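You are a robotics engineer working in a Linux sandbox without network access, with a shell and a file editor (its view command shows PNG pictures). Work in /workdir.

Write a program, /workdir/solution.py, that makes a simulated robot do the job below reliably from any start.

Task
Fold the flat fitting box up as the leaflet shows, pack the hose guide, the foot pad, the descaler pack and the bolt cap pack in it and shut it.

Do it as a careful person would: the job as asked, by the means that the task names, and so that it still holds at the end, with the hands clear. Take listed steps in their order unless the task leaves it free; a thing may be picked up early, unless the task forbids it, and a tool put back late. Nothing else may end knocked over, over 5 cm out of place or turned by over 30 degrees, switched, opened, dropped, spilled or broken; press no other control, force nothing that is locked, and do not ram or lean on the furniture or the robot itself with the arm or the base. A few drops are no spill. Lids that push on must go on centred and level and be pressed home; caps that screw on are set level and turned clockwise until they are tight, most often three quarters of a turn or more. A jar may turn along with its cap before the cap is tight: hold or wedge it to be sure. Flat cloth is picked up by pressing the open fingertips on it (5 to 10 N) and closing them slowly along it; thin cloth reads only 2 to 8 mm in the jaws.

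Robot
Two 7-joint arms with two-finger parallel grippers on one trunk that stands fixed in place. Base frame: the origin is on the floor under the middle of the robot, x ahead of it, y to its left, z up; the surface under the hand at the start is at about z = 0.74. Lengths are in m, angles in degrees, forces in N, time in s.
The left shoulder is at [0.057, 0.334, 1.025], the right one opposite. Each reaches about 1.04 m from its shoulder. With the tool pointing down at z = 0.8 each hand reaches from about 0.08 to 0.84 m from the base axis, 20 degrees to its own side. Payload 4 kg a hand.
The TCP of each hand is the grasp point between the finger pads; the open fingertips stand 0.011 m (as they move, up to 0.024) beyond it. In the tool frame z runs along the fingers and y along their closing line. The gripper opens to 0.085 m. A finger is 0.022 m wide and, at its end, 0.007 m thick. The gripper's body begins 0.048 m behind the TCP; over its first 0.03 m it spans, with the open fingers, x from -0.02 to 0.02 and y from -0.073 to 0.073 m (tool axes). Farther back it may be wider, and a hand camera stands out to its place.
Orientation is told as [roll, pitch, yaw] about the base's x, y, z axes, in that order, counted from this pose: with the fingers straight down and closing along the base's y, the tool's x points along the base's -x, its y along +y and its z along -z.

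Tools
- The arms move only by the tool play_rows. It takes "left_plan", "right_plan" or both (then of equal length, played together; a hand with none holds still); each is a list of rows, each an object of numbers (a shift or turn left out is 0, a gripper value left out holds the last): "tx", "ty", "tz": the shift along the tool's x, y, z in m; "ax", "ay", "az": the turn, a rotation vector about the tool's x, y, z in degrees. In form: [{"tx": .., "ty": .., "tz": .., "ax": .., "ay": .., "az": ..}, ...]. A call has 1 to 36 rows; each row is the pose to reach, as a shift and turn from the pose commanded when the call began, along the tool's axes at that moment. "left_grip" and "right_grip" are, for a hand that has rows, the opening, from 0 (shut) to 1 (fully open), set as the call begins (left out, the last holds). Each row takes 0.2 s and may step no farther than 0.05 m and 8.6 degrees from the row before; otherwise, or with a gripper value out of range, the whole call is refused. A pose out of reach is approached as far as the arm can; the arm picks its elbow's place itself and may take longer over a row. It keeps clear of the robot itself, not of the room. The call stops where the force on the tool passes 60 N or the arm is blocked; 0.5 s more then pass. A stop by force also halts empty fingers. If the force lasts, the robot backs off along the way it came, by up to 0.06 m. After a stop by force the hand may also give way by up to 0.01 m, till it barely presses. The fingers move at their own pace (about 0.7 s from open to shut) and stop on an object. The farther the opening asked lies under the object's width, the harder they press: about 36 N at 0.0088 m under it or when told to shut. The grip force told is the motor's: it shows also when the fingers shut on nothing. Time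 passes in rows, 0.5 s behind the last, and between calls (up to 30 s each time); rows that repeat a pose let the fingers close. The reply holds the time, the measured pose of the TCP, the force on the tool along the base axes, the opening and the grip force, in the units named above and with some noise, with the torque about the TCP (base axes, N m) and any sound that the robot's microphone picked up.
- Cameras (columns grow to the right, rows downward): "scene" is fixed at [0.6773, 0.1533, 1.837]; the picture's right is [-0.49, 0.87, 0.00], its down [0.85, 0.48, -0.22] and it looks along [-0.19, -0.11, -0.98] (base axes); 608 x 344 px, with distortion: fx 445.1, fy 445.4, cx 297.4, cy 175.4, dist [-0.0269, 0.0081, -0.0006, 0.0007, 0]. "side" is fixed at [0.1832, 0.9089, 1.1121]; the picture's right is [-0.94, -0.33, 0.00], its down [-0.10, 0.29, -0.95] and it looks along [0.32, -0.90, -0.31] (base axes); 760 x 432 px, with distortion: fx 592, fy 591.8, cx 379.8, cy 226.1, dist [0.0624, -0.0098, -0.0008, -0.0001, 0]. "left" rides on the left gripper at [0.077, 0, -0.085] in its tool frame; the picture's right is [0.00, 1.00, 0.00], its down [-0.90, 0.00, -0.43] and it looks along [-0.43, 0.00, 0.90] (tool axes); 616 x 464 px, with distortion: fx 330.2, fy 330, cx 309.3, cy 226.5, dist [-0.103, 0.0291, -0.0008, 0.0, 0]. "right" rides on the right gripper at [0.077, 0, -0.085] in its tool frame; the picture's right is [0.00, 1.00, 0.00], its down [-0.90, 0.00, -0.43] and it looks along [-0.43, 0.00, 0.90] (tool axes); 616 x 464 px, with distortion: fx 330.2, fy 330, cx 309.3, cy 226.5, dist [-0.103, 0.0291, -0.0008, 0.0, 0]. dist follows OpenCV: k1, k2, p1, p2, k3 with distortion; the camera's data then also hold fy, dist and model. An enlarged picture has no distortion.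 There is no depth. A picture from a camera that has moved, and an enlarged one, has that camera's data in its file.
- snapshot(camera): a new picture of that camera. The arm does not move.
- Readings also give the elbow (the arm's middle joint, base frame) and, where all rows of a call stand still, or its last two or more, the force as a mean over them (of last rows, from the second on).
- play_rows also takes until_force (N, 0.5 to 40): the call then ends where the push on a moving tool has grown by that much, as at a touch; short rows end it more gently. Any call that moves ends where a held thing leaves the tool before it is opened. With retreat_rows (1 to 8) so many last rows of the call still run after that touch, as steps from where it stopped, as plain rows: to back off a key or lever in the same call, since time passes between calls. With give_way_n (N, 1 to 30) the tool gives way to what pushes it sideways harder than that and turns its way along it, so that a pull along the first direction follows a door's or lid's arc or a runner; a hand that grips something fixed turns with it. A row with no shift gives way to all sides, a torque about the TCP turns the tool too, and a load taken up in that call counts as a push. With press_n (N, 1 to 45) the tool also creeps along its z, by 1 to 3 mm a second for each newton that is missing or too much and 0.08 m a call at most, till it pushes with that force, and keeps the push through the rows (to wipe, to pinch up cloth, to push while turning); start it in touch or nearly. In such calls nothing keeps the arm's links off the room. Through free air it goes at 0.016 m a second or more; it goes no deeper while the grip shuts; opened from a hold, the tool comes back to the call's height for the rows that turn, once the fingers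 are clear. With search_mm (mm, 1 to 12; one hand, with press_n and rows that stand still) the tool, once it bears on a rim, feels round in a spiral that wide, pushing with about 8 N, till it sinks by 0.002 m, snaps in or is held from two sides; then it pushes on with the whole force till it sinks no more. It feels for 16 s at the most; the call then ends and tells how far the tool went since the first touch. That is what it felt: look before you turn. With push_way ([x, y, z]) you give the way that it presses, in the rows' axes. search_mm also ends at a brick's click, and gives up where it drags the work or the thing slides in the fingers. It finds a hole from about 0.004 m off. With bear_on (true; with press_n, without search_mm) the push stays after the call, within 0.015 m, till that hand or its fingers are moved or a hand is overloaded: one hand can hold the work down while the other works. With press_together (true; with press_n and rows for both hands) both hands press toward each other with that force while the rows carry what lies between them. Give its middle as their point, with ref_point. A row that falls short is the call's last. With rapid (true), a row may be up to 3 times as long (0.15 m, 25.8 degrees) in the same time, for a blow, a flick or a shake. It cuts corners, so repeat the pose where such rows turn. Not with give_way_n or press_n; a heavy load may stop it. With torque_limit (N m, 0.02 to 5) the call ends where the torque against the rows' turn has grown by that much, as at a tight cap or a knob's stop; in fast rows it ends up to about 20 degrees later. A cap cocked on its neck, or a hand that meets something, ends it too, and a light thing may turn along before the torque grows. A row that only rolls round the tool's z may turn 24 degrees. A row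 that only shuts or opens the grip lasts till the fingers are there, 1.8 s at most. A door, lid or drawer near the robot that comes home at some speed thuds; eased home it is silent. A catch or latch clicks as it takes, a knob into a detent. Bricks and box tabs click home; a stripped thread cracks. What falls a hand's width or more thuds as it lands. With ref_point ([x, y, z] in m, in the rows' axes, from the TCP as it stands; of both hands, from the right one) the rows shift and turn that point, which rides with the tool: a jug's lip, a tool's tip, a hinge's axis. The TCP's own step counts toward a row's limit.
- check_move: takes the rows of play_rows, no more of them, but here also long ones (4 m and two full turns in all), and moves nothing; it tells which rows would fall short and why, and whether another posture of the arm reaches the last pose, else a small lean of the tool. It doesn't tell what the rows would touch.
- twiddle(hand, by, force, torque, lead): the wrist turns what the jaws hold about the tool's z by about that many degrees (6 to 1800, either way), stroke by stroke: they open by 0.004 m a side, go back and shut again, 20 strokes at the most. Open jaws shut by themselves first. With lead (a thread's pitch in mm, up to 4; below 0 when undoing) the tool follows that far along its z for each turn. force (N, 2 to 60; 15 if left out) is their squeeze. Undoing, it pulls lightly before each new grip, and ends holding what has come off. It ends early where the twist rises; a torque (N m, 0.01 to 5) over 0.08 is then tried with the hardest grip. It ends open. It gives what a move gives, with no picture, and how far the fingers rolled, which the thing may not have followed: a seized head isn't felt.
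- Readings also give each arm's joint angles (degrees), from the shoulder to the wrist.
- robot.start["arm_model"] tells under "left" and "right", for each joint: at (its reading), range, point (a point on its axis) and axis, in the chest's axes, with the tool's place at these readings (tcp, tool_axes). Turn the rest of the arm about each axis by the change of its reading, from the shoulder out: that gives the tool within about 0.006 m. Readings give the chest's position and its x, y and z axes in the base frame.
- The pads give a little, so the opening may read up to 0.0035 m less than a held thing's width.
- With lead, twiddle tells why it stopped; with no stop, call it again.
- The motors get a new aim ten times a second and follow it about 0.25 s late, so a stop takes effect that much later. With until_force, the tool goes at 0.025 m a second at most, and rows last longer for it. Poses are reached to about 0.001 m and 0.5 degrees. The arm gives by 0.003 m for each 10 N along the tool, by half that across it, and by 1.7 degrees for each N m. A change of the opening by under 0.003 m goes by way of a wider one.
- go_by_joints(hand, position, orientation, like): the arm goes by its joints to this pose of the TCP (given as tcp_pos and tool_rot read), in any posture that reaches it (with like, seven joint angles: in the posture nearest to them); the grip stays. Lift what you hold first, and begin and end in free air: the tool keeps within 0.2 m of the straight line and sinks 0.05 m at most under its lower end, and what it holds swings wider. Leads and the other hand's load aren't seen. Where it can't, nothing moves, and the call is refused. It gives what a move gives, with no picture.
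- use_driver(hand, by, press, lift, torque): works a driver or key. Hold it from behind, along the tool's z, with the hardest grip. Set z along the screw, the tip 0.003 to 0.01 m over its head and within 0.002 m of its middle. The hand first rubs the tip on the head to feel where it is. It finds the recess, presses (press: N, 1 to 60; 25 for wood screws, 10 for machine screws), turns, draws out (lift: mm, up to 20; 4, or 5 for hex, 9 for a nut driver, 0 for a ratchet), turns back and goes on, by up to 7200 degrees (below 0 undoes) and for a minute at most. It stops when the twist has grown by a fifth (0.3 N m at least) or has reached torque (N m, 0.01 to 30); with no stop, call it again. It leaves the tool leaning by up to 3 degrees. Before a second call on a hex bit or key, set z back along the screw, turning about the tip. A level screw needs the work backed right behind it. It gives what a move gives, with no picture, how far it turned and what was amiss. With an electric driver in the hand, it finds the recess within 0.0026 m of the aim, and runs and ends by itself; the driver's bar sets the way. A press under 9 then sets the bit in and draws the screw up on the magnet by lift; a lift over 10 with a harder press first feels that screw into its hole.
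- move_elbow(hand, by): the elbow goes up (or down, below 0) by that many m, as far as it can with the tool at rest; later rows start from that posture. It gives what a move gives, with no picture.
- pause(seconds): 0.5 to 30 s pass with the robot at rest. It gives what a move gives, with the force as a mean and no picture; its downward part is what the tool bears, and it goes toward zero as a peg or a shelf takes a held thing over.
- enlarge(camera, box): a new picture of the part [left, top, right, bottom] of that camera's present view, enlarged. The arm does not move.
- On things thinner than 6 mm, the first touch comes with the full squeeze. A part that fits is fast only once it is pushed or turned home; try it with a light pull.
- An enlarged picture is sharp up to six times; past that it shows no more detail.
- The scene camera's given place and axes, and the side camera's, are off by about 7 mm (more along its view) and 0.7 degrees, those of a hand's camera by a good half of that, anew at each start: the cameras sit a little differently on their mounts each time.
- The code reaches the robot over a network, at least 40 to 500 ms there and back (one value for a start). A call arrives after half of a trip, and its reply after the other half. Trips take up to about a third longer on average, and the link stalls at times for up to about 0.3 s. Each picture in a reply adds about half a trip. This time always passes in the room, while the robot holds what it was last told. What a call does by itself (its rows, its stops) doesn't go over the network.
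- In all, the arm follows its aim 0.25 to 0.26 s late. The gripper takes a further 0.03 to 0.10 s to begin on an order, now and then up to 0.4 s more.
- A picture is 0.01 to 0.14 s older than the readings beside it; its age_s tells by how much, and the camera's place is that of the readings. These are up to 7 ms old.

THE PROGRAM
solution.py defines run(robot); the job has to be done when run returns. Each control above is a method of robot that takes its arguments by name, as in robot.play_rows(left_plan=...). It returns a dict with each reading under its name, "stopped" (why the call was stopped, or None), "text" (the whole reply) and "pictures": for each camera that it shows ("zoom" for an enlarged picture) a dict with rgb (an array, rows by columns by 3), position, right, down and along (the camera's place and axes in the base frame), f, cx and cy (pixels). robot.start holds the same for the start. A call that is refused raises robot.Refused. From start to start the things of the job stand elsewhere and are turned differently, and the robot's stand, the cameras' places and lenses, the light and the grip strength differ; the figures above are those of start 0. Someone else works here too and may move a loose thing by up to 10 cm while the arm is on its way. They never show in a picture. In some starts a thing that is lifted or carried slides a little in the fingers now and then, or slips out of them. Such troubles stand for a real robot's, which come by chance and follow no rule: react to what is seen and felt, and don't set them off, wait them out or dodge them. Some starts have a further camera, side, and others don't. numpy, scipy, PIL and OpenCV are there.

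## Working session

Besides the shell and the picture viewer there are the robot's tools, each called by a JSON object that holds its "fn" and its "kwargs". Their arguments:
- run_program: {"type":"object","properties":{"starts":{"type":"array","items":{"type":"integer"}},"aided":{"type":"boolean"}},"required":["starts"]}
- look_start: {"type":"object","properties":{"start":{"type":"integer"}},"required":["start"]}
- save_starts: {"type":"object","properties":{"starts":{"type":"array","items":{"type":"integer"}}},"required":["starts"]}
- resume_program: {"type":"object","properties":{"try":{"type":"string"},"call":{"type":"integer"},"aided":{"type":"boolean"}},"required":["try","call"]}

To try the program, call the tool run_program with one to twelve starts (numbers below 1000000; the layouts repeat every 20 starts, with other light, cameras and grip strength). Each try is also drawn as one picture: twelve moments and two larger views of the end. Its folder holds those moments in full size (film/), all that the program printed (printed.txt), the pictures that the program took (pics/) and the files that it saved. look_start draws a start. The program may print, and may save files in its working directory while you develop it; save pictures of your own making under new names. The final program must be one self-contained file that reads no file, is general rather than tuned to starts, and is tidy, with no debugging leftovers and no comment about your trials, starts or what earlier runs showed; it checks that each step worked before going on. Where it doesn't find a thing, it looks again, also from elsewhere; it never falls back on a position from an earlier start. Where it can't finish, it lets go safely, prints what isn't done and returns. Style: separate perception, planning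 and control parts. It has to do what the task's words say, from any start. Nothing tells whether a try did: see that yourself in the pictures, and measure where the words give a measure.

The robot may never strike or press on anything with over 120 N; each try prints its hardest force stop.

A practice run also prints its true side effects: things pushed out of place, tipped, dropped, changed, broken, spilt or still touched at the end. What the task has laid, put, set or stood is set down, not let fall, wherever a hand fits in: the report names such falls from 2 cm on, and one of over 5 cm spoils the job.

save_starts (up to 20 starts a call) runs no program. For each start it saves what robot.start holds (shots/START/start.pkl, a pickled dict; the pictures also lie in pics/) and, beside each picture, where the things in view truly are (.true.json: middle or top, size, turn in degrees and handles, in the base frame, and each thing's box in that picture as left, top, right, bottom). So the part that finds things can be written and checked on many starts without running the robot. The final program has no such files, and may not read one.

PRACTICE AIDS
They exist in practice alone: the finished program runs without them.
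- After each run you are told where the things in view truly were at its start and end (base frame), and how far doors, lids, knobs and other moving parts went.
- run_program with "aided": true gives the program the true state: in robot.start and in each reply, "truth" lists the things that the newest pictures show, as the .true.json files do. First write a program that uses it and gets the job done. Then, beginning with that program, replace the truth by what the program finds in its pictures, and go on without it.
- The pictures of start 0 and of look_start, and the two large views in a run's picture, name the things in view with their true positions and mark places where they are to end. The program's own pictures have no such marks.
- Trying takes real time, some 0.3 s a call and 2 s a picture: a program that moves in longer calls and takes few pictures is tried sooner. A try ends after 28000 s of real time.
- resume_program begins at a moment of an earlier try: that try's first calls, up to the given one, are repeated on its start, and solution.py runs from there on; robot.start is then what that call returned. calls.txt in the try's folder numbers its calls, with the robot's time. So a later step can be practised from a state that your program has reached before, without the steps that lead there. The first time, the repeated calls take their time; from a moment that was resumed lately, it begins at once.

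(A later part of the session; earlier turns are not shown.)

View /workdir/runs/079_start196/film.png

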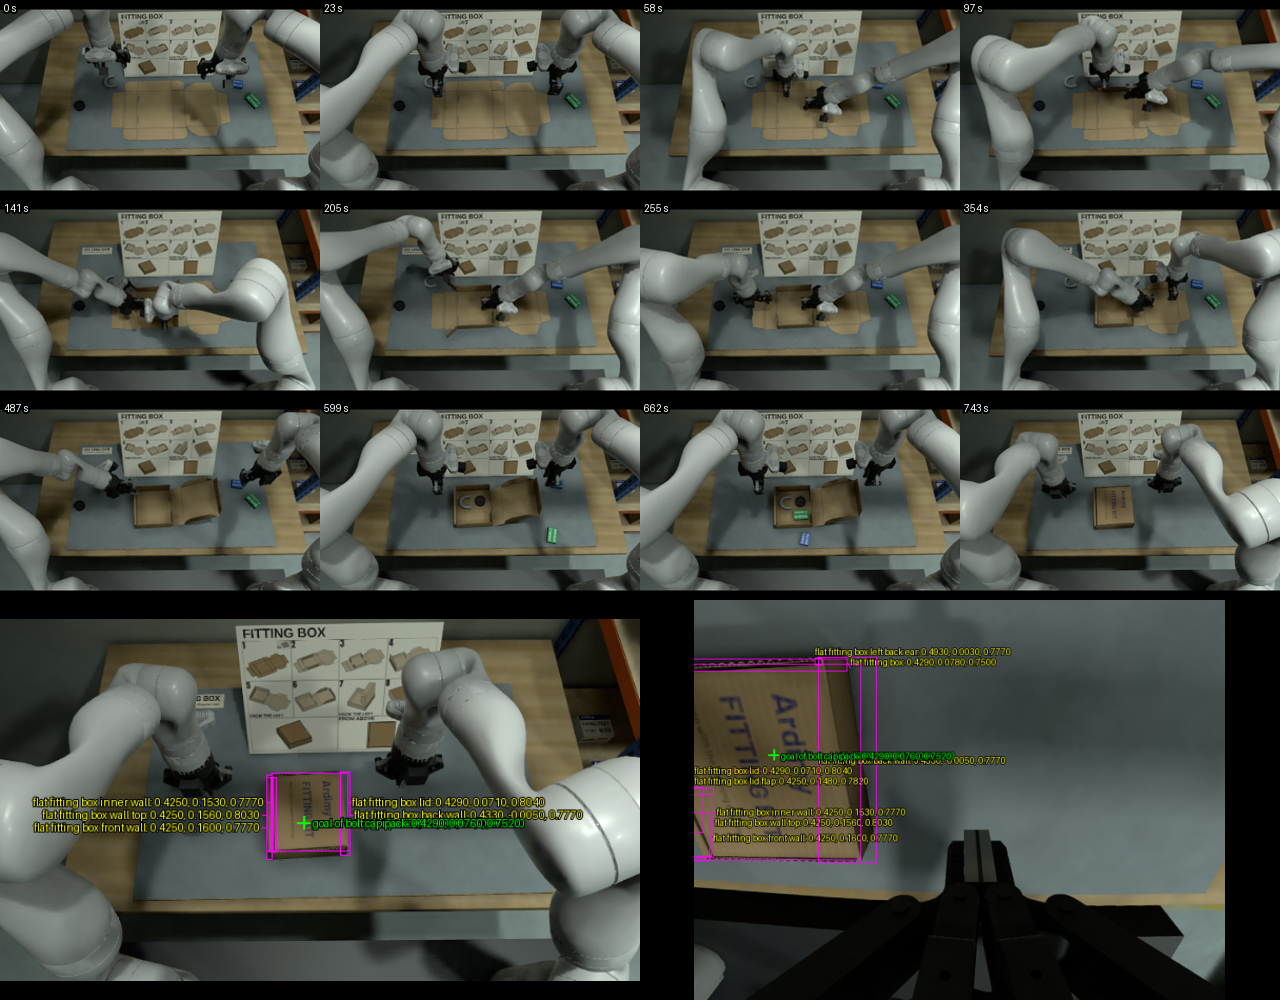

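View /workdir/runs/079_start194/film.png

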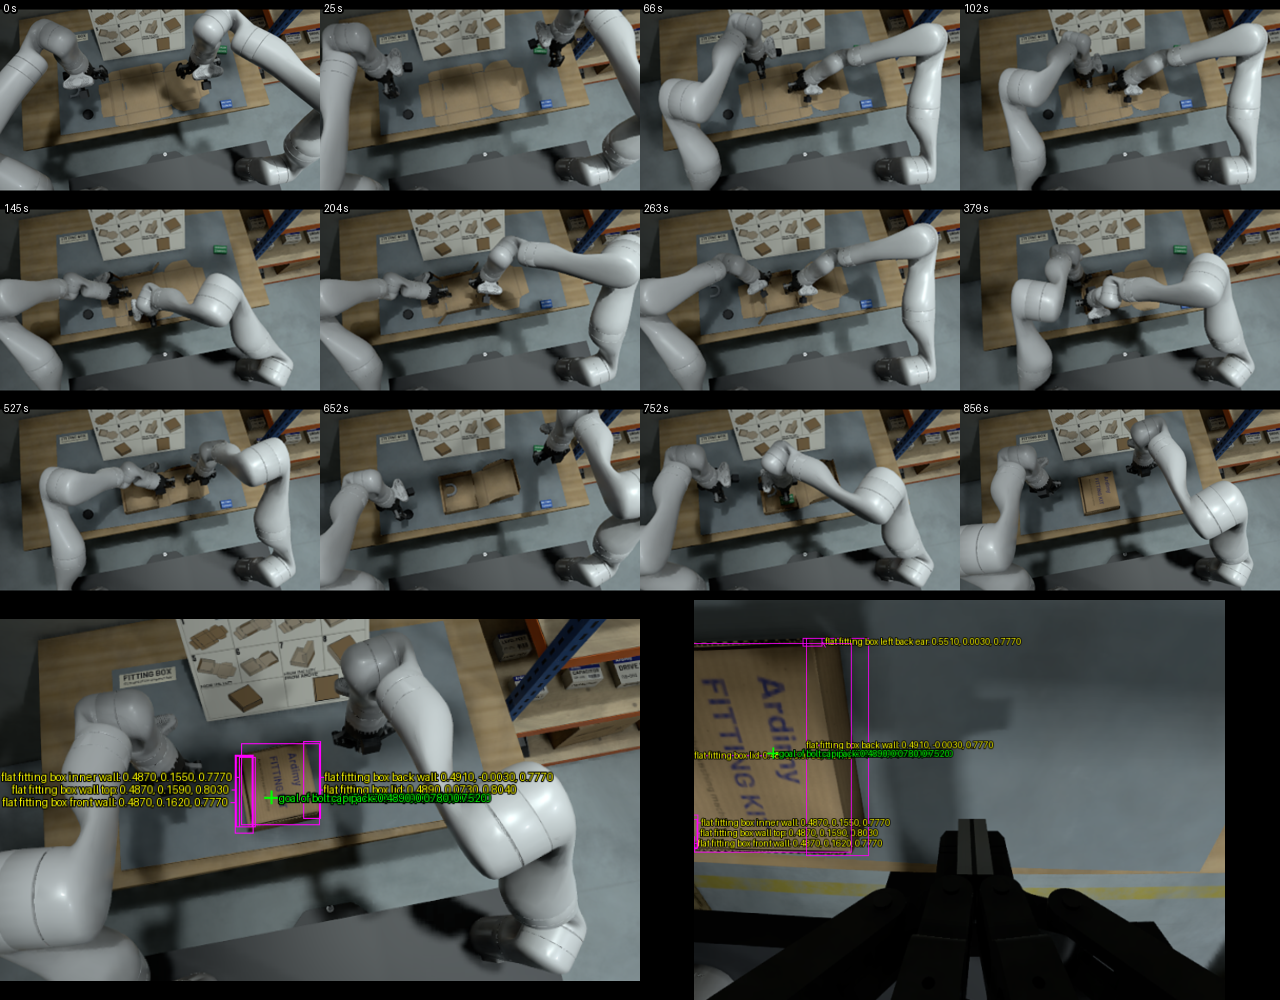

